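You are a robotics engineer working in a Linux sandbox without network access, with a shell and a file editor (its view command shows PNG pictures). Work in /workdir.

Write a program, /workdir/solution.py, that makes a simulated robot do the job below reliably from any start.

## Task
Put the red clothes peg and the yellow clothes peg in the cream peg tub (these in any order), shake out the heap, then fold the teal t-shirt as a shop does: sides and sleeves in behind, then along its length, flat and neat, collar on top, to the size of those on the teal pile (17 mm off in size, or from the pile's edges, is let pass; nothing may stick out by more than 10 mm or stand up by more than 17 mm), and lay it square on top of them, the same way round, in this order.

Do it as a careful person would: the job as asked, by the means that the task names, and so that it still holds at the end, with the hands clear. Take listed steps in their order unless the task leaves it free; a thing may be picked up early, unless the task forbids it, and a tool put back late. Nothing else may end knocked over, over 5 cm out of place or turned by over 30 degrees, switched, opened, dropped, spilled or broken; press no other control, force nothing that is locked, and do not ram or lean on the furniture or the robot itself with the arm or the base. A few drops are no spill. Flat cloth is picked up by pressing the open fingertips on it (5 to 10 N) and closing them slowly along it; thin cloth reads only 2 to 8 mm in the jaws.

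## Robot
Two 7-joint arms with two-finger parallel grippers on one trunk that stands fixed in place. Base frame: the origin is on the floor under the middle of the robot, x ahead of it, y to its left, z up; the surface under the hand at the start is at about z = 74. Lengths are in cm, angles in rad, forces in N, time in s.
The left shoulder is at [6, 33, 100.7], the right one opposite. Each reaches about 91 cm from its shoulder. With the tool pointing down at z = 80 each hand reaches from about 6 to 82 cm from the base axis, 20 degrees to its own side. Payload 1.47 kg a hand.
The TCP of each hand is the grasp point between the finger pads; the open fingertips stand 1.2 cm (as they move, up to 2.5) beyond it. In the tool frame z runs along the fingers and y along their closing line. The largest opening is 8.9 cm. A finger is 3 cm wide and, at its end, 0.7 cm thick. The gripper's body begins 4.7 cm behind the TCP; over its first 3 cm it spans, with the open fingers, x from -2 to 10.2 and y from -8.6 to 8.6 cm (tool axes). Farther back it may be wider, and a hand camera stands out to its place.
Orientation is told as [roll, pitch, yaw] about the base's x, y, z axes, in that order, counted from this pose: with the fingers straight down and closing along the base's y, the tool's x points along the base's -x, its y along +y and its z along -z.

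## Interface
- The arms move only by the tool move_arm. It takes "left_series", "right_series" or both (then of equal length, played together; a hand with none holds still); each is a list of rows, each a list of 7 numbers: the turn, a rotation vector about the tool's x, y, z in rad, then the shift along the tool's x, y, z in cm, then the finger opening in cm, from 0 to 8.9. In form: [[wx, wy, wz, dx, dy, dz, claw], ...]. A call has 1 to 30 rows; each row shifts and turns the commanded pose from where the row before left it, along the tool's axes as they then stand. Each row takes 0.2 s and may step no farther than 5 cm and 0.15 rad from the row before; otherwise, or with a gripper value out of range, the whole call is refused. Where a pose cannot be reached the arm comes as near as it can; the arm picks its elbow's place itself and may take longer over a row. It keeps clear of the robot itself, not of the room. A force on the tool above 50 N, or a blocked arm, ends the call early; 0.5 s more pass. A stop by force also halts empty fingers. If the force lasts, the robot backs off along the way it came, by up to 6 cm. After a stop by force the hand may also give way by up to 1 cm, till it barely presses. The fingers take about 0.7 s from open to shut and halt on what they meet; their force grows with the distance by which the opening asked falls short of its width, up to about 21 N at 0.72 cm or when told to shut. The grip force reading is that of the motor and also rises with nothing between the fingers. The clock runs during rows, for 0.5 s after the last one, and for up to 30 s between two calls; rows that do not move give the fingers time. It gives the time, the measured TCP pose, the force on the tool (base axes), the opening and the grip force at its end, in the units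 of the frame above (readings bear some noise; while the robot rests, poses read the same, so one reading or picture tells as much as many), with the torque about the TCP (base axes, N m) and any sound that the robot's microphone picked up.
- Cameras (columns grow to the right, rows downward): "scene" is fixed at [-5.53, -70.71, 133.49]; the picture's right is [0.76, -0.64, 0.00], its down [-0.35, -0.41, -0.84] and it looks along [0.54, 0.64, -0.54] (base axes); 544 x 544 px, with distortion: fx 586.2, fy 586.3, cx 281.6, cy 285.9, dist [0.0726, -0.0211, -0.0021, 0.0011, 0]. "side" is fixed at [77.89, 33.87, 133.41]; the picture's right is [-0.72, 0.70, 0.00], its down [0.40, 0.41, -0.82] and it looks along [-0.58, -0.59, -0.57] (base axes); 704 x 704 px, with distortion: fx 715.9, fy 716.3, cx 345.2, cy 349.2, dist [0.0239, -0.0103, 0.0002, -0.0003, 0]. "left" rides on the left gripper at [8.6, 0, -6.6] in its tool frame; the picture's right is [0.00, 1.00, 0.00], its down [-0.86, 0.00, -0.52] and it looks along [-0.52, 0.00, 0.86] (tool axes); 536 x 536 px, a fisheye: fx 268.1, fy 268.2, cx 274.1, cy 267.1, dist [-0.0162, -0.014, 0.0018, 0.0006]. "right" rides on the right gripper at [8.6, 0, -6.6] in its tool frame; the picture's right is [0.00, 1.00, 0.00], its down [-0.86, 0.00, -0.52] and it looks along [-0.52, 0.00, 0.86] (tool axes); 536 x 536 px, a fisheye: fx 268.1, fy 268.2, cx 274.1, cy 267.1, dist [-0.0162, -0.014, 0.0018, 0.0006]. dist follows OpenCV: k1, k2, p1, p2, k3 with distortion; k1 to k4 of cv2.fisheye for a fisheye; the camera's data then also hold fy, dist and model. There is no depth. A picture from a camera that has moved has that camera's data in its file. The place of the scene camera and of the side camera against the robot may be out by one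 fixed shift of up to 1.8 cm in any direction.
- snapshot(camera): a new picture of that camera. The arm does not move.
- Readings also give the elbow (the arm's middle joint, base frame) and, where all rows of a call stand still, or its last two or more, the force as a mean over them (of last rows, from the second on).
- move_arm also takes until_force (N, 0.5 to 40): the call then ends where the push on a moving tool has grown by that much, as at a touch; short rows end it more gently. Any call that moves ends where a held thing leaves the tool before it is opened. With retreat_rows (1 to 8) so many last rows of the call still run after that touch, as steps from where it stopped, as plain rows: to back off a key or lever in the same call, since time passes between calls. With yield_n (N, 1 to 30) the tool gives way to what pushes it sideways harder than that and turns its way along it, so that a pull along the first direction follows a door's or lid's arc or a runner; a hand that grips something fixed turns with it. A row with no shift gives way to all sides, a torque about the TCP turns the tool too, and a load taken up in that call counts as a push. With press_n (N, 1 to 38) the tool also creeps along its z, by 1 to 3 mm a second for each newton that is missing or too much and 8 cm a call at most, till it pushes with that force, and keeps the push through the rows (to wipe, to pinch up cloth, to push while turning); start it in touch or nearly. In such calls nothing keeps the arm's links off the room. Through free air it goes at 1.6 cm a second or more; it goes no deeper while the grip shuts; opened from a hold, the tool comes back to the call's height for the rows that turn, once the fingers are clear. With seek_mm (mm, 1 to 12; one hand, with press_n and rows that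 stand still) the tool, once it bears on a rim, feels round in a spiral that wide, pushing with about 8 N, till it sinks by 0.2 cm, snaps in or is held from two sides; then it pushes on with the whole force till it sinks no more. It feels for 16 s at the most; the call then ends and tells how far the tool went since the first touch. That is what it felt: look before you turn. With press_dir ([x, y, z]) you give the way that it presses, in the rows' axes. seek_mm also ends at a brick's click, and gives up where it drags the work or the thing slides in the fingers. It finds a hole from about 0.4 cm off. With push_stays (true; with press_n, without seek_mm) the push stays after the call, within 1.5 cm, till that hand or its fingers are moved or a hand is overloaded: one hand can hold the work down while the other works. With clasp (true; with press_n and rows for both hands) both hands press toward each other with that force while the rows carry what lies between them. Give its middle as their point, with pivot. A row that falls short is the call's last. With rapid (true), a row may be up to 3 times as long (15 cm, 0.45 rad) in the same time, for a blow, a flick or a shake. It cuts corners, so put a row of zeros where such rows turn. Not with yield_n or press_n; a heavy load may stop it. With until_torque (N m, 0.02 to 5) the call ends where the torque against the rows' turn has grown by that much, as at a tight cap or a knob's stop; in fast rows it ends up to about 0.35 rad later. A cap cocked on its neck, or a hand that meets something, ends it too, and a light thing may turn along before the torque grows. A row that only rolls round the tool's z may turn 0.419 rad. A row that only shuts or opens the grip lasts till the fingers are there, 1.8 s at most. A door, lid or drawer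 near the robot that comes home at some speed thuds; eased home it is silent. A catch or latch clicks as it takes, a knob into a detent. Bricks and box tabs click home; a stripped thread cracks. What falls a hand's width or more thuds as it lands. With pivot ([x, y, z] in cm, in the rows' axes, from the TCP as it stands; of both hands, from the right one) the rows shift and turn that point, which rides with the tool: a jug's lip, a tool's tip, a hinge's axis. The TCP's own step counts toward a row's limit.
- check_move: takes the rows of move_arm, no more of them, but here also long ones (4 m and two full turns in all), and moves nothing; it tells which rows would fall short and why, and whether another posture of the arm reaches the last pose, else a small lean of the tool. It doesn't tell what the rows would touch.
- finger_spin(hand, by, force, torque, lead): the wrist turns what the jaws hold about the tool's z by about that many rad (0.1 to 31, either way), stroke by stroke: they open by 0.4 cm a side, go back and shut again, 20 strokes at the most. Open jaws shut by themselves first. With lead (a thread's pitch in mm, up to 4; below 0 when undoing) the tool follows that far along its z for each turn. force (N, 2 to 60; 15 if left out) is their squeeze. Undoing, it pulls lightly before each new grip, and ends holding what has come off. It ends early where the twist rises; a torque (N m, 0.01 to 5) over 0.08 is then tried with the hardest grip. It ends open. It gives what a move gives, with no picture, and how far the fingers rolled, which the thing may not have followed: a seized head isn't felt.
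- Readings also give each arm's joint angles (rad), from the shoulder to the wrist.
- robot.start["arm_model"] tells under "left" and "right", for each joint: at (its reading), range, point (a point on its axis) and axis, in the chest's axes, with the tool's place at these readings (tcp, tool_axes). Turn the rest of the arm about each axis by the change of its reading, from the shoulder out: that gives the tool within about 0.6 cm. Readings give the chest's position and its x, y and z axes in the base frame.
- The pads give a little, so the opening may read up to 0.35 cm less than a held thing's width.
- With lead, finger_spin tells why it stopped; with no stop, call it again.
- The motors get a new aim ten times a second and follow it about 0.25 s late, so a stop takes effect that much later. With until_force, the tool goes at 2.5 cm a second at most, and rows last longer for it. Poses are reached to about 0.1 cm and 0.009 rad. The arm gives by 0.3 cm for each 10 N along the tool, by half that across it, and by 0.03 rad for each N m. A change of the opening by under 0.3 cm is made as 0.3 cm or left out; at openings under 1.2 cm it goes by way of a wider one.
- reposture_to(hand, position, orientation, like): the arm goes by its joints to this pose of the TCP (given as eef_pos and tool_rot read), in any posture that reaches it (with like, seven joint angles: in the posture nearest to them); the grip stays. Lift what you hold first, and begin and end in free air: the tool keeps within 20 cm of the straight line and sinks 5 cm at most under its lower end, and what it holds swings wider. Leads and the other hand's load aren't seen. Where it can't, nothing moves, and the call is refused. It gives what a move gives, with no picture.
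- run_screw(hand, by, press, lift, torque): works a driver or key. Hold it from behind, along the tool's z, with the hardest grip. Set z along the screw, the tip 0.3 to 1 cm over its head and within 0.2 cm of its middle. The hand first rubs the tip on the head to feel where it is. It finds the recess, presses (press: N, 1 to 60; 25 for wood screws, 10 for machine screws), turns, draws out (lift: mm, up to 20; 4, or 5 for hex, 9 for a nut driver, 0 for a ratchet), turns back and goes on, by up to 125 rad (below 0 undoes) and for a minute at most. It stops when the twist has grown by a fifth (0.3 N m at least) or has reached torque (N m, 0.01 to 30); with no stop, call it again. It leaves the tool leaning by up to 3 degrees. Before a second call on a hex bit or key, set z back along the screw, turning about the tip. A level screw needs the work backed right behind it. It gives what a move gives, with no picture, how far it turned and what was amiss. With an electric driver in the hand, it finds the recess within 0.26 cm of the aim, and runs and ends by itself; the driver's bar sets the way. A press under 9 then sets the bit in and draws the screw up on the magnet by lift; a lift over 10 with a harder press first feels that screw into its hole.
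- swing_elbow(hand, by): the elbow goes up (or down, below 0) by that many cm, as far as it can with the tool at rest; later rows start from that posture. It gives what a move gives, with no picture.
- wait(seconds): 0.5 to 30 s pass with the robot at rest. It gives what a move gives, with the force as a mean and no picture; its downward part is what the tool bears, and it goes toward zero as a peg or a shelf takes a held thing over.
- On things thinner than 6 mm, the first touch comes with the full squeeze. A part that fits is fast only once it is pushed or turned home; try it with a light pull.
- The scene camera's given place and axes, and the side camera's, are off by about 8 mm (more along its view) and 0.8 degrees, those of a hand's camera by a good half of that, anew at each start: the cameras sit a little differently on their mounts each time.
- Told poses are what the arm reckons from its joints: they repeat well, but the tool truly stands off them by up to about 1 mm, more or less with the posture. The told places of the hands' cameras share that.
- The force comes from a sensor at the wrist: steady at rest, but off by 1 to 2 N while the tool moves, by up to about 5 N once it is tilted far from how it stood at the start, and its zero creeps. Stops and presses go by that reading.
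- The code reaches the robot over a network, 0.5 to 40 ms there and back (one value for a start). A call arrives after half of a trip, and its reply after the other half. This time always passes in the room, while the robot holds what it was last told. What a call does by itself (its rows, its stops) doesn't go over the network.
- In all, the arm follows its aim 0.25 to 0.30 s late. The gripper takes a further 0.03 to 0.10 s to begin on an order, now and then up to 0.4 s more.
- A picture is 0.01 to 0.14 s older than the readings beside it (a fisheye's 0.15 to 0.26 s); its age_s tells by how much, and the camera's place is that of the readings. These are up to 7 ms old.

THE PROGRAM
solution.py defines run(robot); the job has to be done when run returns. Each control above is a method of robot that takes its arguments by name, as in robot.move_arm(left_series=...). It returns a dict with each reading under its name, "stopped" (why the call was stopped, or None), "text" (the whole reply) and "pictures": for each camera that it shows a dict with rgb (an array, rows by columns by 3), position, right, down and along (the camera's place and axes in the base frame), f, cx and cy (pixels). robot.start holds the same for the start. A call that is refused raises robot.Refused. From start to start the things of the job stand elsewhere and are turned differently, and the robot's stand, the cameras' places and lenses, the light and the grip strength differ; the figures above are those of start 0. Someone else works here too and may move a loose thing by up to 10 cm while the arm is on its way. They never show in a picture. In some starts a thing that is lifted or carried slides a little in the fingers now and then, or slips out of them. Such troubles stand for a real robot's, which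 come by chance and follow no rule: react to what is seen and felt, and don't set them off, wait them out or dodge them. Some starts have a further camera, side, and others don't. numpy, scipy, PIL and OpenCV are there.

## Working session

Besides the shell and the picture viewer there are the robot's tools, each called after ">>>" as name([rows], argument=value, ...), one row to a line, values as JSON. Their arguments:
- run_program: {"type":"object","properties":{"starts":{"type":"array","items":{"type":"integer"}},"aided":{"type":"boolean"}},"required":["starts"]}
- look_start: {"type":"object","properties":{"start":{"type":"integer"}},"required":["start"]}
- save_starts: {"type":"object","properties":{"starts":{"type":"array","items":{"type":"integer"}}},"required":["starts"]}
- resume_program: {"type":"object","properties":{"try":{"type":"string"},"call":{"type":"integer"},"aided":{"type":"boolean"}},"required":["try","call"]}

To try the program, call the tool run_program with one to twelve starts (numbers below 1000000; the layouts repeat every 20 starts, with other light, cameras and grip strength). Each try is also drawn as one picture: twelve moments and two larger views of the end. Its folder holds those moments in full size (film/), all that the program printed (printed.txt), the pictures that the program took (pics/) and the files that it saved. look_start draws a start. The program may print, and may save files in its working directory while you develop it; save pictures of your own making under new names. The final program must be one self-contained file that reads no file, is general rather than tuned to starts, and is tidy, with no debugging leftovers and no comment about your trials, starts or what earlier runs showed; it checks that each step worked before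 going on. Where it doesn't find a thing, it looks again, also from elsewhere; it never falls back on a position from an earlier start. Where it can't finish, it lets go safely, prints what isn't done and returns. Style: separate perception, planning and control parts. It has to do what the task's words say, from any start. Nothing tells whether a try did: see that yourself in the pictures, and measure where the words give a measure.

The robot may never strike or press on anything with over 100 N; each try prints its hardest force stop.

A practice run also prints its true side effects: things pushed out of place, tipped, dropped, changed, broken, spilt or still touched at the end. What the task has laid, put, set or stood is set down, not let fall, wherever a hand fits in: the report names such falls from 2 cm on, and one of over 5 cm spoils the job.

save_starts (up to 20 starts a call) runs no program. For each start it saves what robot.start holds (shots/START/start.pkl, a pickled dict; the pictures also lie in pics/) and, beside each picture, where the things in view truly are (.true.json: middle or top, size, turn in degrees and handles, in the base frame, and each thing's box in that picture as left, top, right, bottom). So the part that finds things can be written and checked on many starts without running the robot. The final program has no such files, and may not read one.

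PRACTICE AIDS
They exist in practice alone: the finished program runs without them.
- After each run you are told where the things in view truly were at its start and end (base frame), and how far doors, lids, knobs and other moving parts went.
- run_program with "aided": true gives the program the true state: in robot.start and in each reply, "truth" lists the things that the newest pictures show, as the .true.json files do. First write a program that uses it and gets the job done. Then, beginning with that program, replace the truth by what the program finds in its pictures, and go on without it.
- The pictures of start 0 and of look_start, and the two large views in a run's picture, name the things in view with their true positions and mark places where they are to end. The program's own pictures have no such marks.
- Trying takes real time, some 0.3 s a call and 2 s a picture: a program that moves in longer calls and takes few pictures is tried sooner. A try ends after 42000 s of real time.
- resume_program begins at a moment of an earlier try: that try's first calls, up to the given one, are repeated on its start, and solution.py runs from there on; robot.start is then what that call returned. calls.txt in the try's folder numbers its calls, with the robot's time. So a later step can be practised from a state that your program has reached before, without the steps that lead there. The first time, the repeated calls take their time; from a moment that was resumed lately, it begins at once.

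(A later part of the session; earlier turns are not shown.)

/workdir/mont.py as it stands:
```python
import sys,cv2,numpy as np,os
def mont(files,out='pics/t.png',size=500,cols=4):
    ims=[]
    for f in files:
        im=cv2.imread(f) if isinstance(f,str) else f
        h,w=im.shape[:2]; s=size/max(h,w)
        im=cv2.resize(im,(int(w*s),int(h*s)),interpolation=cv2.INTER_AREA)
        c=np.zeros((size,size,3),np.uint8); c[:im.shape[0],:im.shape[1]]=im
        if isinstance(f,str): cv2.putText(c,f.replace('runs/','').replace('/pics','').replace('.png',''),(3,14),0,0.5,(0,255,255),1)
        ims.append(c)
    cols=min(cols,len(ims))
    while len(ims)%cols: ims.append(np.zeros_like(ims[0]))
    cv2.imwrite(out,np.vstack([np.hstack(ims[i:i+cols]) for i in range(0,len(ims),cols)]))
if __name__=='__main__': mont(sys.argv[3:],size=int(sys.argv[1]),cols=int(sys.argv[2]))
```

View /workdir/pics/a.png

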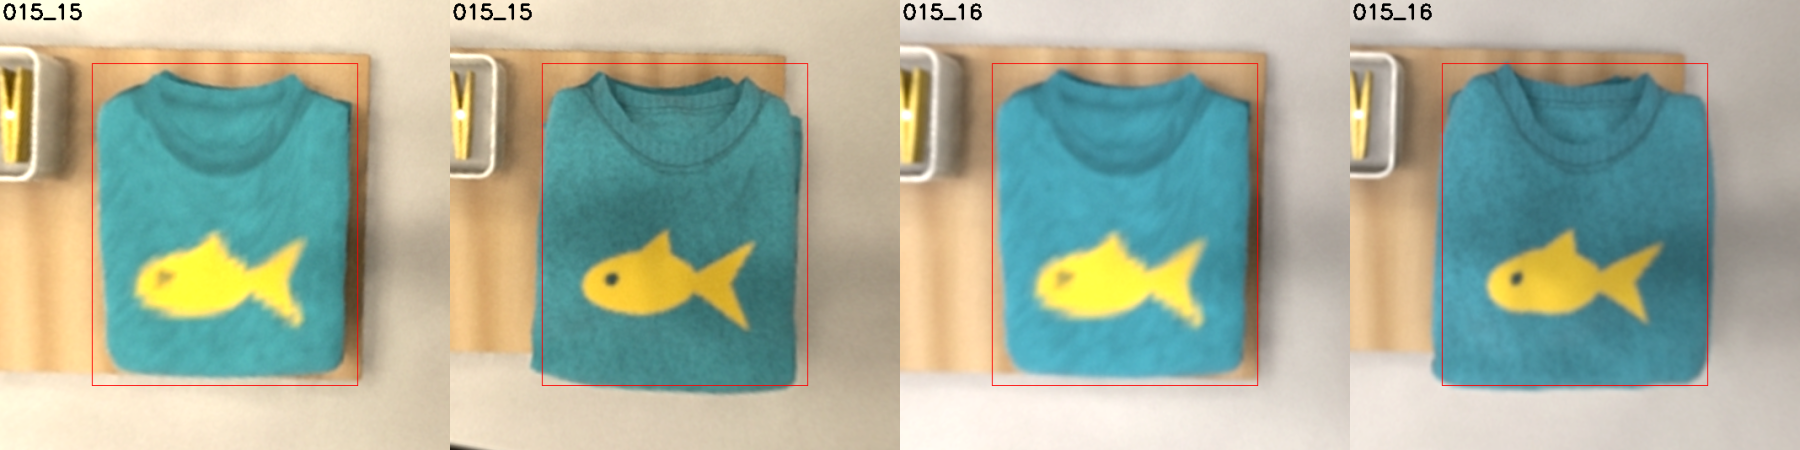

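```bash
cd /workdir && for s in 16 17 8 13 10 15 1 2; do echo == $s; grep -h -A3 "elbows" runs/015_start$s/log.txt | grep -v "^--" | grep -E "elbows|reach|meet|stop" | cut -c1-300; done; echo; grep -h -E "out of reach|would meet|force" runs/015_start*/log.txt | grep -v until_force | sed -E 's/F\[[^]]*\]//g; s/rt=[0-9]+ //; s/t=[0-9.]+ //; s/out of reach, approached as far as the arm can//' | cut -c1-250
```

```text
== 16
   elbows [30.4, 28.89, 117.21] [16.59, -15.51, 122.4]
   elbows [23.83, 16.49, 117.9] [28.3, -25.8, 119.09]
   elbows [31.71, 26.38, 114.31] [28.6, -21.7, 116.51]
== 17
   elbows [29.9, 27.71, 117.61] [22.39, -17.8, 120.39]
   elbows [22.7, 14.5, 116.99] [30.81, -33.3, 117.21]
   elbows [31.48, 26.39, 114.52] [31.51, -28.1, 115.3]
== 8
   elbows [29.48, 24.6, 116.91] [16.9, -12.51, 119.31]
   elbows [19.22, 13.19, 118.52] [27.91, -30.3, 120.71]
   elbows [32.1, 25.92, 113.11] [28.72, -26.4, 118.81]
== 13
   elbows [30.61, 21.01, 112.49] [15.29, -17.89, 124.61]
   elbows [18.6, 13.21, 119.0] [27.19, -29.99, 121.4]
   elbows [30.2, 19.11, 111.0] [28.4, -26.61, 119.2]
#137 t=193.7 rt=121 n=15 _fold/fold_over L[26.7, 0.6, 79.3] F[-0.5, -0.2, 0.2] g0.32 R[25.2, -12.3, 79.5] F[-0.7, -0.4, -0.2] g0.2  right hand out of reach, approached as far as the arm can: row 14 (row 14: the arm would meet the robot's body; short by 0.4 cm and 0.0 rad)
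== 10
   elbows [27.7, 23.51, 118.69] [16.81, -12.89, 119.89]
   elbows [18.51, 13.7, 119.59] [25.33, -19.5, 118.89]
   elbows [29.9, 24.0, 115.89] [25.08, -16.2, 116.2]
#137 t=195.1 rt=123 n=15 _fold/fold_over L[24.7, 5.0, 82.4] F[-0.9, 0.2, -0.6] g0.24 R[24.7, -8.1, 83.4] F[-0.2, -0.4, -0.1] g0.32  right hand out of reach, approached as far as the arm can: row 13 (row 13: the arm would meet the robot's body; short by 1.0 cm and 0.0 rad)
== 15
   elbows [28.02, 20.69, 116.5] [19.29, -16.31, 121.41]
   elbows [14.9, 12.8, 120.71] [29.5, -28.9, 118.5]
   elbows [30.1, 21.58, 114.0] [29.88, -24.39, 116.21]
== 1
   elbows [29.89, 26.32, 117.11] [16.3, -14.5, 121.6]
   elbows [20.19, 15.21, 119.91] [29.28, -27.41, 118.31]
   elbows [32.31, 26.49, 113.1] [29.61, -23.3, 116.09]
== 2
   elbows [28.49, 21.01, 116.1] [20.6, -17.19, 121.3]
   elbows [16.99, 11.51, 118.11] [27.9, -38.82, 120.01]

#93 n=17 turn_round/take_up L[33.0, -13.6, 115.4]  g0.32 R[61.1, -14.1, 115.8]  g0.35  left hand : row 16 (row 16: the arm would meet the other arm; short by 0.4 cm and 0.017 rad)
#95 n=13 turn_round/lay_down L[33.1, -13.7, 115.3]  g0.32 R[61.1, -14.6, 115.6]  g0.35  left hand : row 1 (row 1: the arm would meet the other arm; short by 0.4 cm and 0.0 rad)
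#185 n=13 shake_out/take_up L[55.7, 13.2, 90.9]  g4.44 R[32.4, -16.8, 92.5]  g4.41  right hand : row 8 (row 8: the arm would meet the robot's body; short by 1.8 cm and 0.122 rad)
#93 n=17 turn_round/take_up L[33.6, -13.1, 114.9]  g0.36 R[61.2, -14.2, 115.3]  g0.36  left hand : row 15 (row 15: the arm would meet the other arm; short by 0.3 cm and 0.0 rad)
#107 n=13 turn_round/lay_down L[32.8, -14.0, 116.3]  g0.39 R[61.1, -14.6, 116.0]  g0.36  left hand : row 1 (row 1: the arm would meet the other arm; short by 0.4 cm and 0.0 rad)
#121 n=13 turn_round/lay_down L[32.8, -17.9, 112.6]  g0.33 R[61.3, -18.6, 110.2]  g0.36  left hand : row 4 (row 4: the arm would meet the other arm; short by 2.5 cm and 0.0 rad)
#137 n=15 _fold/fold_over L[24.7, 5.0, 82.4]  g0.24 R[24.7, -8.1, 83.4]  g0.32  right hand : row 13 (row 13: the arm would meet the robot's body; short by 1.0 cm and 0.0 rad)
#137 n=15 _fold/fold_over L[26.7, 0.6, 79.3]  g0.32 R[25.2, -12.3, 79.5]  g0.2  right hand : row 14 (row 14: the arm would meet the robot's body; short by 0.4 cm and 0.0 rad)
#71 n=13 turn_round/lay_down L[32.8, -15.9, 114.9]  g0.32 R[61.1, -17.7, 113.6]  g0.29  left hand : row 3 (row 3: the arm would meet the other arm; short by 2.0 cm and 0.0 rad)
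#93 n=8 lay_by_hem/take_up L[39.0, -9.9, 88.2]  g3.64 R[65.3, -10.2, 86.3]  g3.64  left hand : row 5 (row 5: the arm would meet the other arm; short by 2.5 cm and 0.0 rad)
#94 n=5 spread_out/put_down L[39.0, -9.9, 88.8]  g3.64 R[65.3, -10.2, 87.3]  g3.64  left hand : row 3 (row 3: the arm would meet the other arm; short by 0.4 cm and 0.0 rad)
#71 n=13 turn_round/lay_down L[32.7, -16.8, 114.3]  g0.36 R[61.1, -17.6, 113.6]  g0.32  left hand : row 3 (row 3: the arm would meet the other arm; short by 1.1 cm and 0.0 rad)
#55 n=12 spread_out/shake_out L[46.7, 5.7, 126.0]  g0.41 R[42.7, -19.9, 126.5]  g0.52  left hand : row 1 (row 1: the arm is stretched; short by 0.5 cm and 0.0 rad)
#85 n=12 spread_out/shake_out L[47.2, 6.5, 126.1]  g0.35 R[42.1, -22.2, 126.5]  g0.41  left hand : row 1 (row 1: the arm is stretched; short by 0.3 cm and 0.0 rad)
#115 n=12 spread_out/shake_out L[46.7, 4.8, 125.7]  g0.23 R[42.4, -20.4, 126.5]  g0.41  left hand : row 1 (row 1: the arm is stretched; short by 0.9 cm and 0.0 rad)
#129 n=12 spread_out/shake_out L[47.2, 7.0, 126.1]  g0.41 R[42.0, -22.5, 126.4]  g0.32  left hand : row 9 (row 9: the arm is stretched; short by 0.4 cm and 0.0 rad)
#181 n=16 turn_round/take_up L[33.9, -12.7, 114.5]  g0.32 R[61.1, -14.8, 115.2]  g0.29  left hand : row 14 (row 14: the arm would meet the other arm; short by 0.7 cm and 0.017 rad)
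#173 n=9 shake_out/take_up L[48.2, -9.2, 94.9]  g4.93 R[33.8, -25.0, 93.1]  g4.87  left hand : row 5 (row 5: joint 1 at its end (1 is at the shoulder); short by 2.7 cm and 0.035 rad)
#174 n=5 spread_out/put_down L[48.2, -9.1, 95.4]  g3.53 R[33.7, -25.0, 94.2]  g3.47  left hand : row 3 (row 3: joint 1 at its end (1 is at the shoulder); short by 0.5 cm and 0.0 rad)
#195 n=11 shake_out/take_up L[51.8, -8.4, 94.7]  g5.12 R[32.8, -23.9, 94.2]  g5.15  left hand : row 6 (row 6: joint 1 at its end (1 is at the shoulder); short by 0.8 cm and 0.017 rad)
#196 n=5 spread_out/put_down L[51.9, -8.4, 95.1]  g3.53 R[32.8, -23.9, 95.2]  g3.44  left hand : row 3 (row 3: joint 1 at its end (1 is at the shoulder); short by 0.6 cm and 0.0 rad)
#69 n=15 turn_round/take_up L[33.0, -13.8, 116.1]  g0.24 R[61.0, -14.1, 116.3]  g0.24  left hand : row 15 (row 15: the arm would meet the other arm; short by 0.5 cm and 0.017 rad)
#71 n=13 turn_round/lay_down L[33.0, -14.0, 116.0]  g0.24 R[61.0, -14.6, 116.0]  g0.24  left hand : row 1 (row 1: the arm would meet the other arm; short by 0.3 cm and 0.0 rad)
#93 n=17 turn_round/take_up L[33.4, -13.2, 115.7]  g0.32 R[61.0, -14.0, 115.9]  g0.28  left hand : row 16 (row 16: the arm would meet the other arm; short by 0.5 cm and 0.017 rad)
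#95 n=13 turn_round/lay_down L[33.3, -13.4, 115.4]  g0.32 R[61.0, -14.6, 115.6]  g0.28  left hand : row 1 (row 1: the arm would meet the other arm; short by 0.3 cm and 0.0 rad)
#199 n=8 turn_round/lay_down L[32.8, 5.2, 77.3]  g2.52 R[61.2, 3.8, 77.2]  g2.52  right hand : row 6 (row 6: joint 1 at its end (1 is at the shoulder); short by 1.1 cm and 0.0 rad)
#201 n=7 turn_round/look_at_shirt L[32.9, 5.2, 84.4]  g2.52 R[61.2, 3.7, 80.3]  g2.52  right hand : row 2 (row 2: joint 1 at its end (1 is at the shoulder); short by 4.0 cm and 0.0 rad)
#205 n=7 lay_by_hem/take_up L[39.4, 1.2, 84.3]  g6.08 R[54.3, -0.7, 81.4]  g6.12 stopped in row 4 (right hand): the force on the tool passed its limit at 65 N (the reading left hand : row 3 (row 3: the arm would meet the other arm; short by 5.6 cm an
```

```bash
cd /workdir && python - <<'E'
import pickle,numpy as np
s=pickle.load(open('shots/0/start.pkl','rb'))
for h in ('left','right'):
    m=s['arm_model'][h]; print(h, type(m), list(m) if isinstance(m,dict) else '')
    for k,v in m.items():
        if isinstance(v,list) and isinstance(v[0],dict):
            for j in v: print('  ',j)
        else: print(k,v)
for n in range(20):
    s=pickle.load(open(f'shots/{n}/start.pkl','rb')); print(n,s['left_joint angles'],s['right_joint angles'],s['left_elbow'],s['right_elbow'])
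E
ls runs/015_start16 | head -30; head -c 1500 runs/015_start16/calls.txt; cat dev/load.py
```

```text
left <class 'dict'> ['at', 'range', 'point', 'axis', 'slides', 'tcp', 'tool_axes']
at [0.75032, 0.04433, 0.08692, 1.73503, -0.00401, 1.36153, -2.30209]
range [[-3.05433, 3.05433], [-2.02458, 2.05949], [-3.05433, 3.05433], [-0.05236, 3.15905], [-3.05433, 3.05433], [-1.65806, 3.10669], [-3.05433, 3.05433]]
point [[6.0, 33.0, 0.0], [6.0, 33.0, 0.0], [6.95, 32.12, 29.27], [10.46, 28.22, 29.04], [33.98, 2.15, 29.54], [33.98, 2.15, 29.54], [39.07, -3.51, 19.85]]
axis [[0.0, 0.0, -1.0], [0.6818, 0.7315, 0.0], [-0.0324, 0.0302, -0.999], [0.7426, 0.6697, -0.0038], [-0.6546, 0.7271, 0.2068], [0.7432, 0.6691, 0.0002], [-0.0008, 0.0007, 1.0]]
slides [False, False, False, False, False, False, False]
tcp [39.08, -3.52, 4.87]
tool_axes [[-1.0, -0.0016, -0.0008], [-0.0016, 1.0, -0.0007], [0.0008, -0.0007, -1.0]]
right <class 'dict'> ['at', 'range', 'point', 'axis', 'slides', 'tcp', 'tool_axes']
at [-1.31301, -0.46059, 0.73007, 2.14833, 0.3084, 1.35752, 2.43631]
range [[-3.05433, 3.05433], [-2.02458, 2.05949], [-3.05433, 3.05433], [-0.05236, 3.15905], [-3.05433, 3.05433], [-1.65806, 3.10669], [-3.05433, 3.05433]]
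point [[6.0, -33.0, 0.0], [6.0, -33.0, 0.0], [2.68, -20.41, 26.25], [6.96, -22.9, 27.99], [35.18, -43.8, 27.96], [35.18, -43.8, 27.96], [40.97, -48.73, 18.26]]
axis [[0.0, 0.0, 1.0], [0.967, 0.2549, 0.0], [-0.1133, 0.4298, 0.8958], [0.5683, 0.7676, -0.2964], [0.7446, -0.633, -0.2116], [0.6477, 0.7619, 0.0002], [0.0001, 0.0002, -1.0]]
slides [False, False, False, False, False, False, False]
tcp [40.97, -48.72, 3.28]
tool_axes [[-1.0, -0.0006, -0.0001], [-0.0006, 1.0, 0.0002], [0.0001, 0.0002, -1.0]]
0 [0.75, 0.044, 0.087, 1.735, -0.003, 1.361, -2.302] [-1.312, -0.461, 0.73, 2.149, 0.309, 1.358, 2.436] [10.4, 28.2, 129.71] [7.01, -22.89, 128.69]
1 [0.742, 0.271, 0.023, 1.66, -0.007, 1.211, -2.375] [-1.077, -0.389, 0.469, 2.135, 0.176, 1.36, 2.466] [15.42, 24.2, 127.51] [4.89, -25.91, 129.61]
2 [0.752, 0.061, 0.096, 1.637, -0.005, 1.443, -2.293] [-1.203, -0.426, 0.569, 2.063, 0.225, 1.445, 2.438] [10.81, 27.88, 129.58] [5.71, -24.49, 129.2]
3 [0.845, 0.099, 0.028, 1.679, -0.003, 1.363, -2.269] [-0.904, -0.318, 0.262, 2.251, 0.087, 1.196, 2.454] [11.29, 26.8, 129.3] [4.4, -28.78, 130.1]
4 [0.648, 0.253, 0.127, 1.571, -0.033, 1.319, -2.361] [-1.316, -0.431, 0.714, 2.082, 0.281, 1.401, 2.443] [15.5, 25.0, 127.81] [7.21, -23.8, 129.0]
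5 [0.581, 0.302, 0.23, 1.627, -0.073, 1.222, -2.314] [-1.096, -0.59, 0.489, 2.087, 0.262, 1.592, 2.464] [16.69, 24.5, 127.19] [2.5, -20.8, 127.6]
6 [0.346, 0.356, 0.361, 1.433, -0.124, 1.375, -2.429] [-1.426, -0.466, 0.867, 2.1, 0.358, 1.368, 2.45] [19.31, 26.21, 126.39] [8.49, -22.38, 128.39]
7 [0.541, 0.127, 0.147, 1.682, -0.019, 1.333, -2.45] [-1.096, -0.211, 0.696, 1.869, 0.136, 1.438, 2.712] [13.22, 27.81, 129.07] [8.0, -29.5, 130.19]
8 [0.714, 0.297, 0.087, 1.517, -0.026, 1.328, -2.339] [-1.419, -0.454, 0.883, 2.096, 0.353, 1.36, 2.475] [16.0, 23.81, 127.2] [8.5, -22.71, 128.51]
9 [0.789, 0.113, 0.091, 1.538, -0.01, 1.492, -2.264] [-1.171, -0.34, 0.546, 1.983, 0.176, 1.454, 2.47] [11.72, 26.59, 129.2] [6.39, -26.81, 129.82]
10 [0.539, 0.185, 0.194, 1.651, -0.037, 1.311, -2.403] [-1.122, -0.682, 0.531, 2.185, 0.326, 1.567, 2.445] [14.4, 26.8, 128.59] [1.9, -18.39, 126.29]
11 [0.614, 0.244, 0.157, 1.597, -0.038, 1.304, -2.363] [-1.166, -0.524, 0.559, 2.15, 0.269, 1.454, 2.44] [15.41, 25.29, 127.9] [4.3, -22.0, 128.3]
12 [0.723, 0.298, 0.079, 1.459, -0.024, 1.386, -2.339] [-1.018, -0.412, 0.382, 2.105, 0.152, 1.422, 2.454] [15.89, 23.7, 127.21] [3.91, -25.82, 129.5]
13 [0.539, 0.211, 0.211, 1.625, -0.045, 1.311, -2.381] [-0.963, -0.335, 0.291, 1.951, 0.094, 1.511, 2.447] [14.99, 26.32, 128.29] [4.51, -28.11, 130.01]
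14 [0.323, 0.248, 0.37, 1.52, -0.091, 1.391, -2.442] [-1.306, -0.414, 0.745, 2.206, 0.29, 1.26, 2.447] [16.69, 27.4, 127.9] [7.31, -24.09, 129.08]
15 [0.787, 0.129, 0.105, 1.513, -0.014, 1.501, -2.25] [-0.929, -0.506, 0.281, 2.363, 0.141, 1.271, 2.419] [11.89, 26.3, 129.1] [1.31, -24.3, 128.78]
16 [0.356, 0.316, 0.361, 1.511, -0.113, 1.335, -2.414] [-1.124, -0.351, 0.637, 2.037, 0.209, 1.395, 2.587] [18.29, 26.49, 127.0] [6.2, -26.1, 129.69]
17 [0.344, 0.347, 0.372, 1.51, -0.127, 1.309, -2.412] [-0.906, -0.918, 0.34, 2.555, 0.269, 1.48, 2.423] [19.1, 26.29, 126.59] [-5.1, -16.01, 122.39]
18 [0.749, 0.072, 0.105, 1.609, -0.009, 1.461, -2.286] [-1.035, -0.398, 0.379, 1.988, 0.145, 1.525, 2.452] [11.0, 27.59, 129.51] [4.2, -26.09, 129.61]
19 [0.541, 0.225, 0.223, 1.62, -0.052, 1.304, -2.368] [-1.037, -0.417, 0.361, 2.046, 0.143, 1.489, 2.424] [15.33, 26.09, 128.08] [3.9, -25.7, 129.49]
calls.txt
film
film.png
log.txt
o050_look.jpg
o054_take_up.jpg
o056_shake_out.jpg
o058_shake_out.jpg
o060_shake_out.jpg
o062_shake_out.jpg
o066_look.jpg
o070_take_up.jpg
o072_lay_down.jpg
o074_lay_down.jpg
o078_look.jpg
o082_take_up.jpg
o084_lay_down.jpg
o086_lay_down.jpg
o090_look.jpg
o094_take_up.jpg
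o096_lay_down.jpg
o098_lay_down.jpg
o102_look.jpg
o106_take_up.jpg
o108_lay_down.jpg
o110_lay_down.jpg
o114_look.jpg
o118_fold_over.jpg
o120_fold_over.jpg
o124_look.jpg
1 2.2 s move_arm
2 2.2 s snapshot
3 2.3 s snapshot
4 4.5 s move_arm
5 4.5 s snapshot
6 4.5 s snapshot
7 5.7 s move_arm
8 5.7 s snapshot
9 5.7 s snapshot
10 8.3 s move_arm
11 8.3 s snapshot
12 8.4 s snapshot
13 12.1 s move_arm
14 12.1 s snapshot
15 13.5 s move_arm
16 13.5 s snapshot
17 16.1 s move_arm
18 16.1 s snapshot
19 17.4 s move_arm
20 19.4 s move_arm
21 20.6 s move_arm
22 21.8 s move_arm
23 21.8 s snapshot
24 24.3 s move_arm
25 25.5 s move_arm
26 27.4 s move_arm
27 28.4 s move_arm
28 29.5 s move_arm
29 30.9 s move_arm
30 30.9 s snapshot
31 33.1 s move_arm
32 33.1 s snapshot
33 35.5 s move_arm
34 35.5 s snapshot
35 36.8 s move_arm
36 38.8 s move_arm
37 40.2 s move_arm
38 41.4 s move_arm
39 41.4 s snapshot
40 43.9 s move_arm
41 45.1 s move_arm
42 47.0 s move_arm
43 47.9 s move_arm
44 49.1 s move_arm
45 50.6 s move_arm
46 50.6 s snapshot
47 53.6 s move_arm
48 53.6 s snapshot
49 53.7 s snapshot
50 53.7 s snapshot
51 56.0 s move_arm
52 63.6 s move_arm
53 66.4 s move_arm
54 66.4 s snapshot
55 70.9 s move_arm
56 71.0 s snapshot
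57 76.8 s move_arm
58 76.8 s snapshot
59 81.1 s move_arm
60 81.1 s snapshot
61 83.1 s move_arm
62 83.1 s snapshot
63 85.5 s move_arm
64 85.5 s snapshot
65 85.5 s snapshot
66 85.5 s snapshot
67 88.5 s move_arm
68 90.5 s move_arm
69 94.2 s move_arm
70 94.2 s snapshot
71 98.5 s move_arm
72 98.5 s snapshot
73 100.8 s move_arm
74 100.8 s snapshot
75 103.3 s move_arm
76 103.3 s snapshot
77 103.3 s snapshot
78 103.3 s snapshot
79 106.2 s move_arm
80 108.2 s moimport pickle,glob,sys,time,os
sys.path.insert(0,'/workdir')
exec(compile(''.join(open(f).read() for f in sorted(glob.glob('/workdir/src/p*.py'))),'src','exec'))
np.set_printoptions(precision=2,suppress=True,linewidth=200)
from mont import mont
def pk(f): return pickle.load(open(f,'rb'))
```

```bash
cd /workdir && grep -h -E " g0\.0[0-8]? " runs/015_start*/log.txt /dev/null -H | sed -E 's/rt=[0-9]+ //; s/t=[0-9.]+ //; s/runs.015_//' | cut -c1-330; echo; grep -c "pick_peg" runs/015_start*/log.txt; grep -H Mishap runs/015_start*/log.txt | grep -i peg; grep -n "check_move" dev/*.py | head; grep -h -E "slip|slid|left the|leaves" runs/*/log.txt | cut -c1-250 | head
```

```text
start0/log.txt:#129 n=18 spread_out/shake_out L[28.0, 18.0, 78.1] F[-0.1, -0.1, -0.2] g0.0 R[28.0, -22.0, 78.1] F[0.5, -0.1, -0.5] g0.45  
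start10/log.txt:#151 n=29 spread_out/shake_out L[41.0, 12.8, 115.4] F[-0.5, -0.3, -0.4] g0.0 R[41.0, -16.8, 115.5] F[0.1, -0.4, -0.4] g0.32 until_force=3 stopped in row 8 (right hand): the force on the tool changed by as much as was asked; the  
start10/log.txt:#187 n=29 spread_out/shake_out L[41.0, 13.3, 115.4] F[-0.5, -0.2, -0.6] g0.0 R[41.0, -17.3, 115.5] F[0.0, -0.3, 0.2] g0.48 until_force=3 stopped in row 7 (left hand): the held thing left the tool; the commanded pose is now the  
start2/log.txt:#102 n=7 _fold/fold_over L[33.9, -23.3, 76.9] F[-0.6, -0.4, 5.5] g0.28 R[61.1, -21.8, 76.7] F[-0.9, -0.9, 5.9] g0.0 press_n=6  
start3/log.txt:#94 n=7 lay_by_hem/take_up L[66.3, -16.7, 76.9] F[-0.6, -1.5, 3.1] g0.0 R[38.7, -15.1, 76.7] F[-0.3, -3.0, 7.4] g0.48 press_n=6  
start3/log.txt:#102 n=7 lay_by_hem/take_up L[66.5, -16.6, 77.0] F[-0.9, -1.4, 3.2] g0.0 R[38.9, -14.3, 76.7] F[-0.6, -2.9, 7.9] g0.44 press_n=6  
start6/log.txt:#138 n=7 shake_out/take_up L[55.6, -15.7, 76.7] F[1.0, 0.9, 5.9] g0.0 R[26.5, -17.6, 76.7] F[-0.4, 0.2, 5.8] g0.64 press_n=6  

runs/015_start0/log.txt:12
runs/015_start1/log.txt:12
runs/015_start10/log.txt:12
runs/015_start13/log.txt:12
runs/015_start15/log.txt:12
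runs/015_start16/log.txt:12
runs/015_start17/log.txt:12
runs/015_start18/log.txt:12
runs/015_start2/log.txt:12
runs/015_start3/log.txt:12
runs/015_start6/log.txt:12
runs/015_start8/log.txt:12
dev/e7.py:19:                r=robot.check_move(**{h+'_series':b.rows(h,p[:30]) for h,p in P.items()})
dev/e8.py:21:            t=robot.check_move(**{h+'_series':b.rows(h,p[:30]) for h,p in P.items()})['text']
#10 t=18.7 rt=56 n=21 l [45.11, 18.82, 115.68, 4.71, 0.0, -0.0] err=[0.11, -8.18, -0.32] F=[-0.3, -0.1, -1.0] gap=0.4 g=27.9 {'until_force': 4} stopped in row 5 (right hand): the held thing left the tool; the commanded pose is now the measured one st
#10 t=18.7 rt=56 n=21 r [45.01, -24.9, 115.69, 1.57, 0.0, 0.0] err=[0.01, 8.1, -0.31] F=[-0.2, 0.0, 0.0] gap=0.0 g=23.5 {'until_force': 4} stopped in row 5 (right hand): the held thing left the tool; the commanded pose is now the measured one stopped
#10 t=18.6 rt=98 n=21 l [44.75, 21.44, 115.73, 4.72, 0.0, 0.0] err=[-0.25, -5.56, -0.27] F=[0.0, 0.3, -0.5] gap=0.67 g=23.4 {'until_force': 4} stopped in row 10 (right hand): the held thing left the tool; the commanded pose is now the measured one st
#10 t=18.6 rt=98 n=21 r [44.9, -27.51, 115.73, 1.56, 0.0, -0.0] err=[-0.01, 4.98, 0.14] F=[0.2, -0.1, 0.1] gap=0.0 g=23.0 {'until_force': 4} stopped in row 10 (right hand): the held thing left the tool; the commanded pose is now the measured one stop
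#9 t=15.8 rt=97 n=9 l [44.08, 14.76, 108.2, 4.79, 0.0, 0.0] err=[-0.92, -2.24, -7.8] F=[0.0, 0.0, -0.9] gap=0.28 g=21.2 {'rapid': True} stopped in row 8 (right hand): the held thing left the tool; the commanded pose is now the measured one stopped in
#9 t=15.8 rt=97 n=9 r [45.97, -19.94, 108.31, 1.72, -0.0, -0.0] err=[0.97, 3.06, -7.69] F=[0.1, -0.3, -0.2] gap=0.0 g=12.7 {'rapid': True} stopped in row 8 (right hand): the held thing left the tool; the commanded pose is now the measured one stopped
#85 t=167.3 rt=25 n=3 put_board_back/push_board R[45.4, -37.8, 86.8] F[0.0, 0.2, -0.2] g8.84 stopped in row 3 (right hand): the held thing left the tool; the commanded pose is now the 
#127 t=193.6 rt=99 n=23 spread_out/shake_out L[41.0, 18.4, 115.4] F[0.0, -0.2, -0.2] g0.24 R[41.1, -22.5, 115.5] F[0.4, -0.2, -1.0] g0.45 until_force=3 stopped in row 16 (left hand): the held thing left the tool; the commanded pose is now the 
#187 t=287.1 rt=46 n=29 spread_out/shake_out L[41.0, 13.3, 115.4] F[-0.5, -0.2, -0.6] g0.0 R[41.0, -17.3, 115.5] F[0.0, -0.3, 0.2] g0.48 until_force=3 stopped in row 7 (left hand): the held thing left the tool; the commanded pose is now the  
```

```bash
cd /workdir && sed -n '/^#99 /,/^#107 /p' runs/015_start2/log.txt | cut -c1-260; sed -n '/^#79 /,/^#99 /p' runs/015_start3/log.txt | cut -c1-260; python dev/tvs.py 330 6 015:2:89,99,107 015:3:79,91,99 015:10:133,143 015:0:103,119,135,151 015:6:103,119,135,159,175,191
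```

```text
#99 snap right fold_over/look_at_shirt {'own_corners': [[65.5, -3.0, 75.1], [62.7, -23.2, 75.0], [31.1, -22.0, 74.1], [34.2, -1.9, 76.7]], 'neck': [23.2, -3.1, 74.2], 'lies_open': 0.77, 'top_z': 77.5}
   > side [array([-10.39,  15.82]), array([-10.33,  15.82]), array([-9.71, 20.78]), array([-10.26,  20.29])]
#101 t=140.3 rt=49 n=8 _fold/fold_over L[33.7, -24.4, 77.0] F[-0.9, -0.3, 1.6] g3.0 R[60.8, -23.2, 77.0] F[0.0, -0.2, -0.1] g3.0  
   elbows [16.99, 11.51, 118.11] [27.9, -38.82, 120.01]
#102 t=142.2 rt=133 n=7 _fold/fold_over L[33.9, -23.3, 76.9] F[-0.6, -0.4, 5.5] g0.28 R[61.1, -21.8, 76.7] F[-0.9, -0.9, 5.9] g0.0 press_n=6  
   !! Mishap ('the grip was lost or the way was blocked',) ['_fold', 'fold_over']
#103 t=144.8 rt=150 n=5 put_down L[33.8, -23.2, 84.6] F[-0.4, -0.2, 0.4] g3.47 R[61.0, -21.9, 84.3] F[0.2, -0.1, -0.1] g3.47  
#105 t=146.9 rt=6 n=7 spread_out/look_at_shirt L[45.0, 7.8, 112.0] F[-0.1, -0.3, 0.2] g8.88 R[44.8, -18.1, 111.9] F[-0.1, -0.3, -0.2] g8.88  
#106 snap left spread_out/look_at_shirt 
#107 snap right spread_out/look_at_shirt {'own_corners': [[65.5, -3.1, 75.1], [63.1, -22.8, 74.2], [30.8, -21.0, 74.1], [34.2, -1.9, 76.7]], 'neck': [23.3, -3.1, 74.2], 'lies_open': 0.77, 'top_z': 77.5}
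#79 snap right spread_out/look_at_shirt {'own_corners': [[26.0, -14.7, 75.0], [28.7, 13.1, 75.4], [43.8, -1.5, 74.6], [59.4, -16.9, 77.5]], 'neck': [46.8, -7.4, 74.2], 'lies_open': 0.6, 'top_z': 78.9}
   > fit ('HEM', 0.76)
   > fit ('TOP', None)
   > lying (array([ 40.14, -17.96]), np.float64(-1.674), (True, False, np.False_))
   > plan_edge_hold ('hem', 'lane', (array([25.  , -2.36]), np.float64(-0.03)), [array([ 26.29, -13.86]), array([ 54.45, -17.6 ])])
#81 t=112.3 rt=23 n=8 lay_by_hem/take_up L[54.0, -19.2, 77.0] F[-0.8, -0.1, 2.1] g3.36 R[26.0, -15.6, 76.9] F[0.4, -0.1, 0.4] g3.36  
#82 t=114.3 rt=70 n=7 lay_by_hem/take_up L[54.2, -17.9, 76.9] F[0.0, -2.2, 4.7] g0.48 R[26.3, -14.0, 76.7] F[0.3, -1.6, 4.8] g0.32 press_n=6  
#83 t=118.5 rt=141 n=18 lay_by_hem/take_up L[16.5, 12.2, 120.9] F[0.0, -0.5, -0.2] g0.44 R[15.7, -16.3, 121.1] F[0.3, -0.1, -0.1] g0.32  
#85 t=122.8 rt=135 n=18 lay_by_hem/lay_down L[66.9, 10.6, 77.3] F[-0.5, -0.2, 0.2] g0.48 R[66.0, -17.8, 77.4] F[0.0, -0.4, 0.2] g0.28  
#87 t=125.1 rt=62 n=8 lay_by_hem/lay_down L[72.0, 10.6, 85.2] F[0.4, -0.2, -0.1] g2.44 R[71.2, -18.0, 85.2] F[0.2, -0.3, -0.6] g2.56  
#89 t=127.5 rt=17 n=9 spread_out/look_at_shirt L[44.9, 10.0, 111.9] F[0.0, -0.2, 0.0] g8.68 R[45.0, -15.9, 112.0] F[0.1, -0.3, 0.0] g8.68  
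#90 snap left spread_out/look_at_shirt 
#91 snap right spread_out/look_at_shirt {'own_corners': [[68.3, -19.0, 75.3], [42.0, -20.2, 74.2], [26.3, 10.5, 74.1], [68.0, 14.0, 77.9]], 'neck': [47.9, 14.9, 75.7], 'lies_open': 0.85, 'top_z': 78.2}
   > fit ('HEM', 0.78)
   > fit ('TOP', None)
   > lying (array([ 52.87, -19.57]), np.float64(-1.556), (True, False, np.False_))
   > plan_edge_hold ('hem', 'lane', (array([25.  , -2.36]), np.float64(-0.03)), [array([ 38.6, -14.9]), array([ 67.04, -17.  ])])
#93 t=130.2 rt=23 n=8 lay_by_hem/take_up L[66.5, -18.2, 77.4] F[-1.4, 1.3, 7.5] g3.48 R[38.6, -16.7, 77.0] F[0.1, -0.3, -0.2] g3.44  
#94 t=132.2 rt=173 n=7 lay_by_hem/take_up L[66.3, -16.7, 76.9] F[-0.6, -1.5, 3.1] g0.0 R[38.7, -15.1, 76.7] F[-0.3, -3.0, 7.4] g0.48 press_n=6  
   !! Mishap ('the grip was lost or the way was blocked',) ['spread_out', 'lay_by_hem', 'take_up']
#95 t=135.7 rt=197 n=5 spread_out/put_down L[66.4, -16.6, 84.6] F[-0.3, -0.2, 0.1] g3.48 R[38.6, -15.1, 84.4] F[0.3, -0.2, 0.1] g3.48  
#97 t=138.5 rt=9 n=7 spread_out/look_at_shirt L[44.9, 10.1, 112.0] F[0.0, -0.3, -0.2] g8.88 R[45.1, -15.9, 112.0] F[0.1, -0.2, 0.1] g8.88  
#98 snap left spread_out/look_at_shirt 
#99 snap right spread_out/look_at_shirt {'own_corners': [[68.2, -18.8, 75.0], [41.6, -19.5, 74.2], [26.3, 10.5, 74.1], [68.0, 13.9, 77.9]], 'neck': [47.9, 14.9, 75.7], 'lies_open': 0.85, 'top_z': 78.2}
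```

View /workdir/pics/t.png

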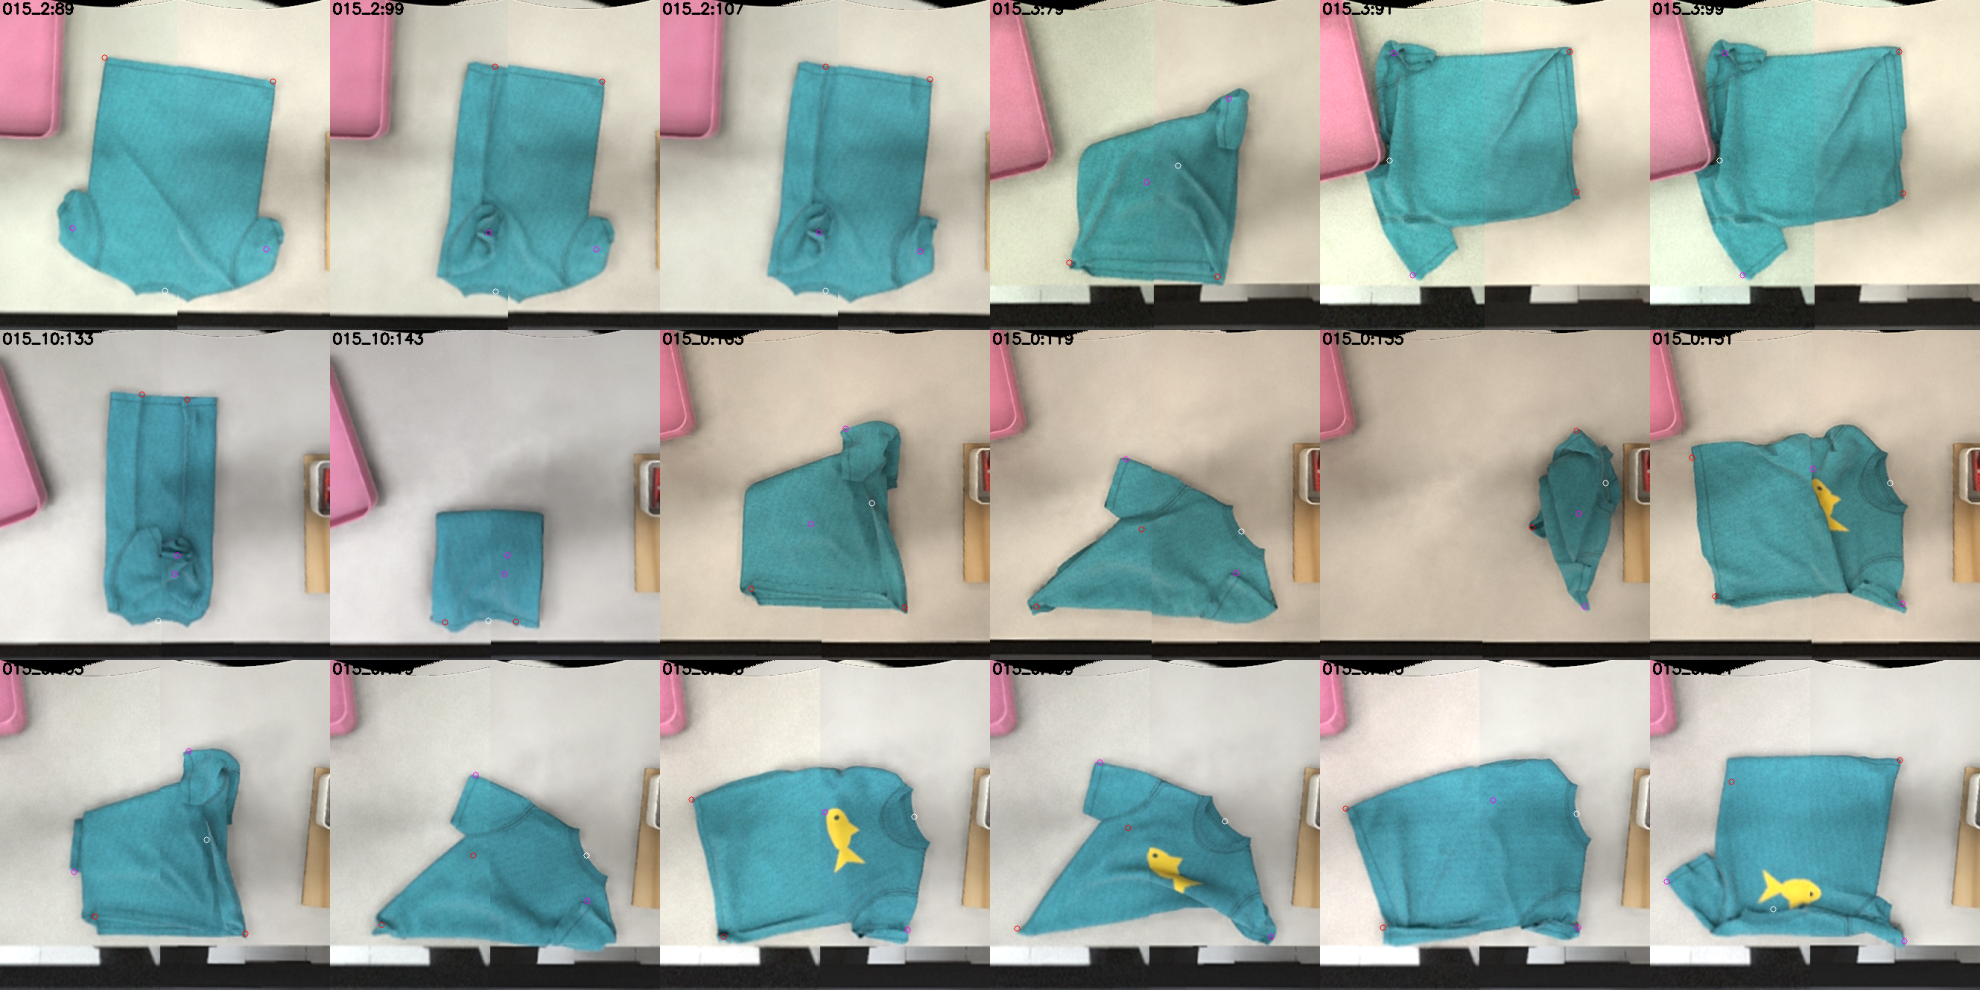

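```bash
cd /workdir && for s in 1 15 17 8 13 16 10 2; do echo == $s; grep -h -E "> (side|length|packet_frame)" runs/015_start$s/log.txt | sed 's/array//g; s/np.float64//g' | cut -c1-250; done; python dev/tvs.py 245 8 015:1:177,187,197,207 015:15:121,131,141,151 015:17:103,113,123,133 015:8:113,123,133,143 015:13:113,123,133,143 015:16:113,123,133,143
```

```text
== 1
   > side [([-9.85, 15.93]), ([-9.79, 15.88]), ([-9.53, 18.65]), ([-9.5 , 19.61])]
   > side [([-9.87,  9.94]), ([-9.79, 10.02]), ([-9.41,  9.63]), ([-9.5 ,  9.26])]
   > length [22.2  42.72]
   > packet_frame (Place(origin=([45.45, -2.12]), angle=3.126818641809988), 'len', ([-0.08, 21.22]), ([ 0.37, 21.23]), 'w', ([-9.59,  9.62]), ([-9.42,  9.49]))
== 15
   > side [([-9.91, 15.58]), ([-9.93, 15.53]), ([-9.59, 17.58]), ([-9.71, 19.37])]
   > side [([-9.76,  9.57]), ([-9.78,  9.4 ]), ([-9.44,  9.  ]), ([-9.48,  8.7 ])]
   > length [22.75 42.57]
   > packet_frame (Place(origin=([44.98, -1.77]), angle=3.1203204525456116), 'len', ([-0.01, 20.72]), ([ 0.08, 20.95]), 'w', ([-9.24,  9.27]), ([-9.28,  9.33]))
== 17
   > side [([-10.12,  15.69]), ([-10.52,  15.58]), ([-10.5,  20.4]), ([-10.32,  20.01])]
   > side [([-10.12,  10.12]), ([-10.64,   9.99]), ([-10.69,   9.75]), ([-10.75,   9.51])]
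   > length [22.86 43.18]
   > packet_frame (Place(origin=([44.48, -1.22]), angle=-3.147752633739994), 'len', ([-0.11, 20.  ]), ([ 0.41, 21.26]), 'w', ([-10.2 ,  10.34]), ([-9.84, 10.12]))
== 8
   > side [([-9.93, 15.6 ]), ([-9.91, 15.52]), ([-9.33, 19.65]), ([-9.46, 21.08])]
   > side [([-9.74, 10.16]), ([-9.77, 10.59]), ([-9.63, 11.07]), ([-10.06,  10.99])]
   > length [21.41 41.93]
   > packet_frame (Place(origin=([44.49, -3.23]), angle=3.059427734221054), 'len', ([ 0.12, 20.91]), ([ 0.06, 20.86]), 'w', ([-10.44,  10.35]), ([-10.93,  10.84]))
== 13
   > side [([-9.96, 15.19]), ([-10.43,  14.78]), ([-9.8 , 15.24]), ([-9.73, 15.1 ])]
   > side [([-9.87,  8.92]), ([-10.26,   9.69]), ([-9.65, 10.04]), ([-9.52, 10.06])]
   > length [22.05 43.25]
   > packet_frame (Place(origin=([45.3, -8. ]), angle=3.0324088891955565), 'len', ([ 0.01, 21.33]), ([ 0.86, 21.88]), 'w', ([-9.75,  9.68]), ([-9.87,  9.79]))
== 16
   > side [([-9.9 , 15.46]), ([-10.06,  15.38]), ([-9.99, 18.05]), ([-10.54,  17.67])]
   > side [([-9.9 ,  9.43]), ([-9.97,  9.6 ]), ([-9.96,  9.65]), ([-10.52,   9.42])]
   > length [22.09 42.07]
   > packet_frame (Place(origin=([45.09, -2.42]), angle=-3.1760962190632682), 'len', ([-0.11, 20.76]), ([ 0.41, 21.26]), 'w', ([-9.5 ,  9.88]), ([-9.75, 10.23]))
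== 10
   > side [([-10.09,  15.64]), ([-10.23,  15.51]), ([-9.94, 19.64]), ([-10.1 ,  17.71])]
   > side [([-10.24,   9.73]), ([-10.38,   9.81]), ([-10.09,   9.66]), ([-10.17,   9.7 ])]
== 2
   > side [([-10.39,  15.82]), ([-10.33,  15.82]), ([-9.71, 20.78]), ([-10.26,  20.29])]
```

View /workdir/pics/t.png

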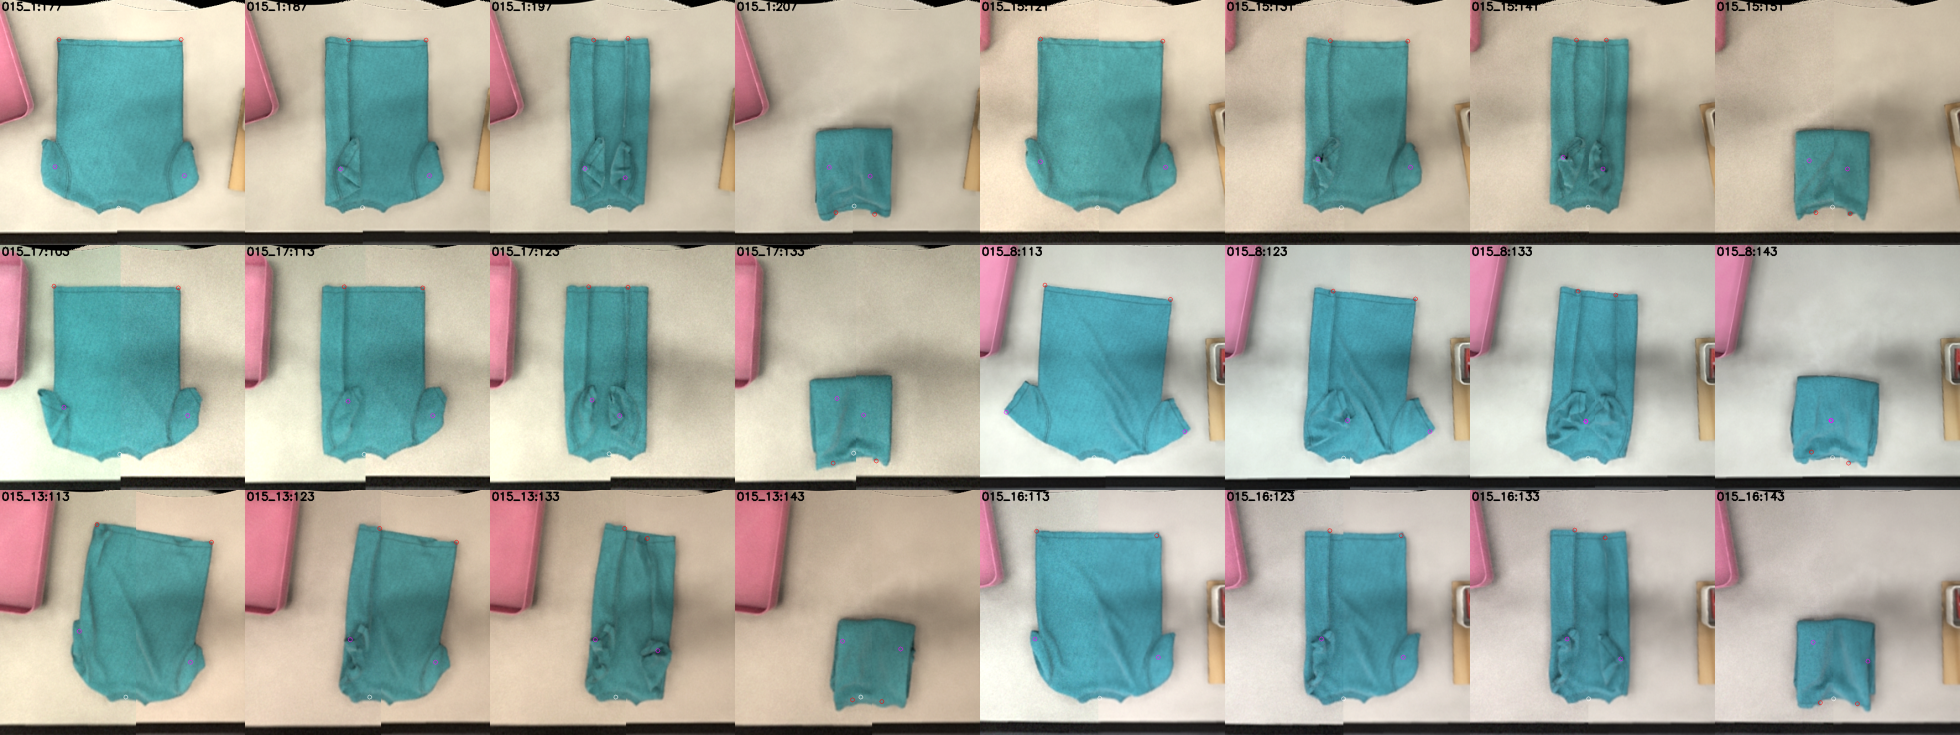

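```bash
cd /workdir && python dev/tvs.py 390 5 015:1:165 015:2:77 015:8:101 015:10:101 015:13:101 015:15:109 015:16:101 015:17:91 015:13:77 015:10:77; cp pics/t.png pics/a.png; python mont.py 480 4 runs/015_start16/o094* runs/015_start16/o096* runs/015_start17/o084* runs/015_start2/o070* runs/015_start13/o094* runs/015_start8/o094* runs/015_start8/o070* runs/015_start15/o102*
```

```text
(no output)
```

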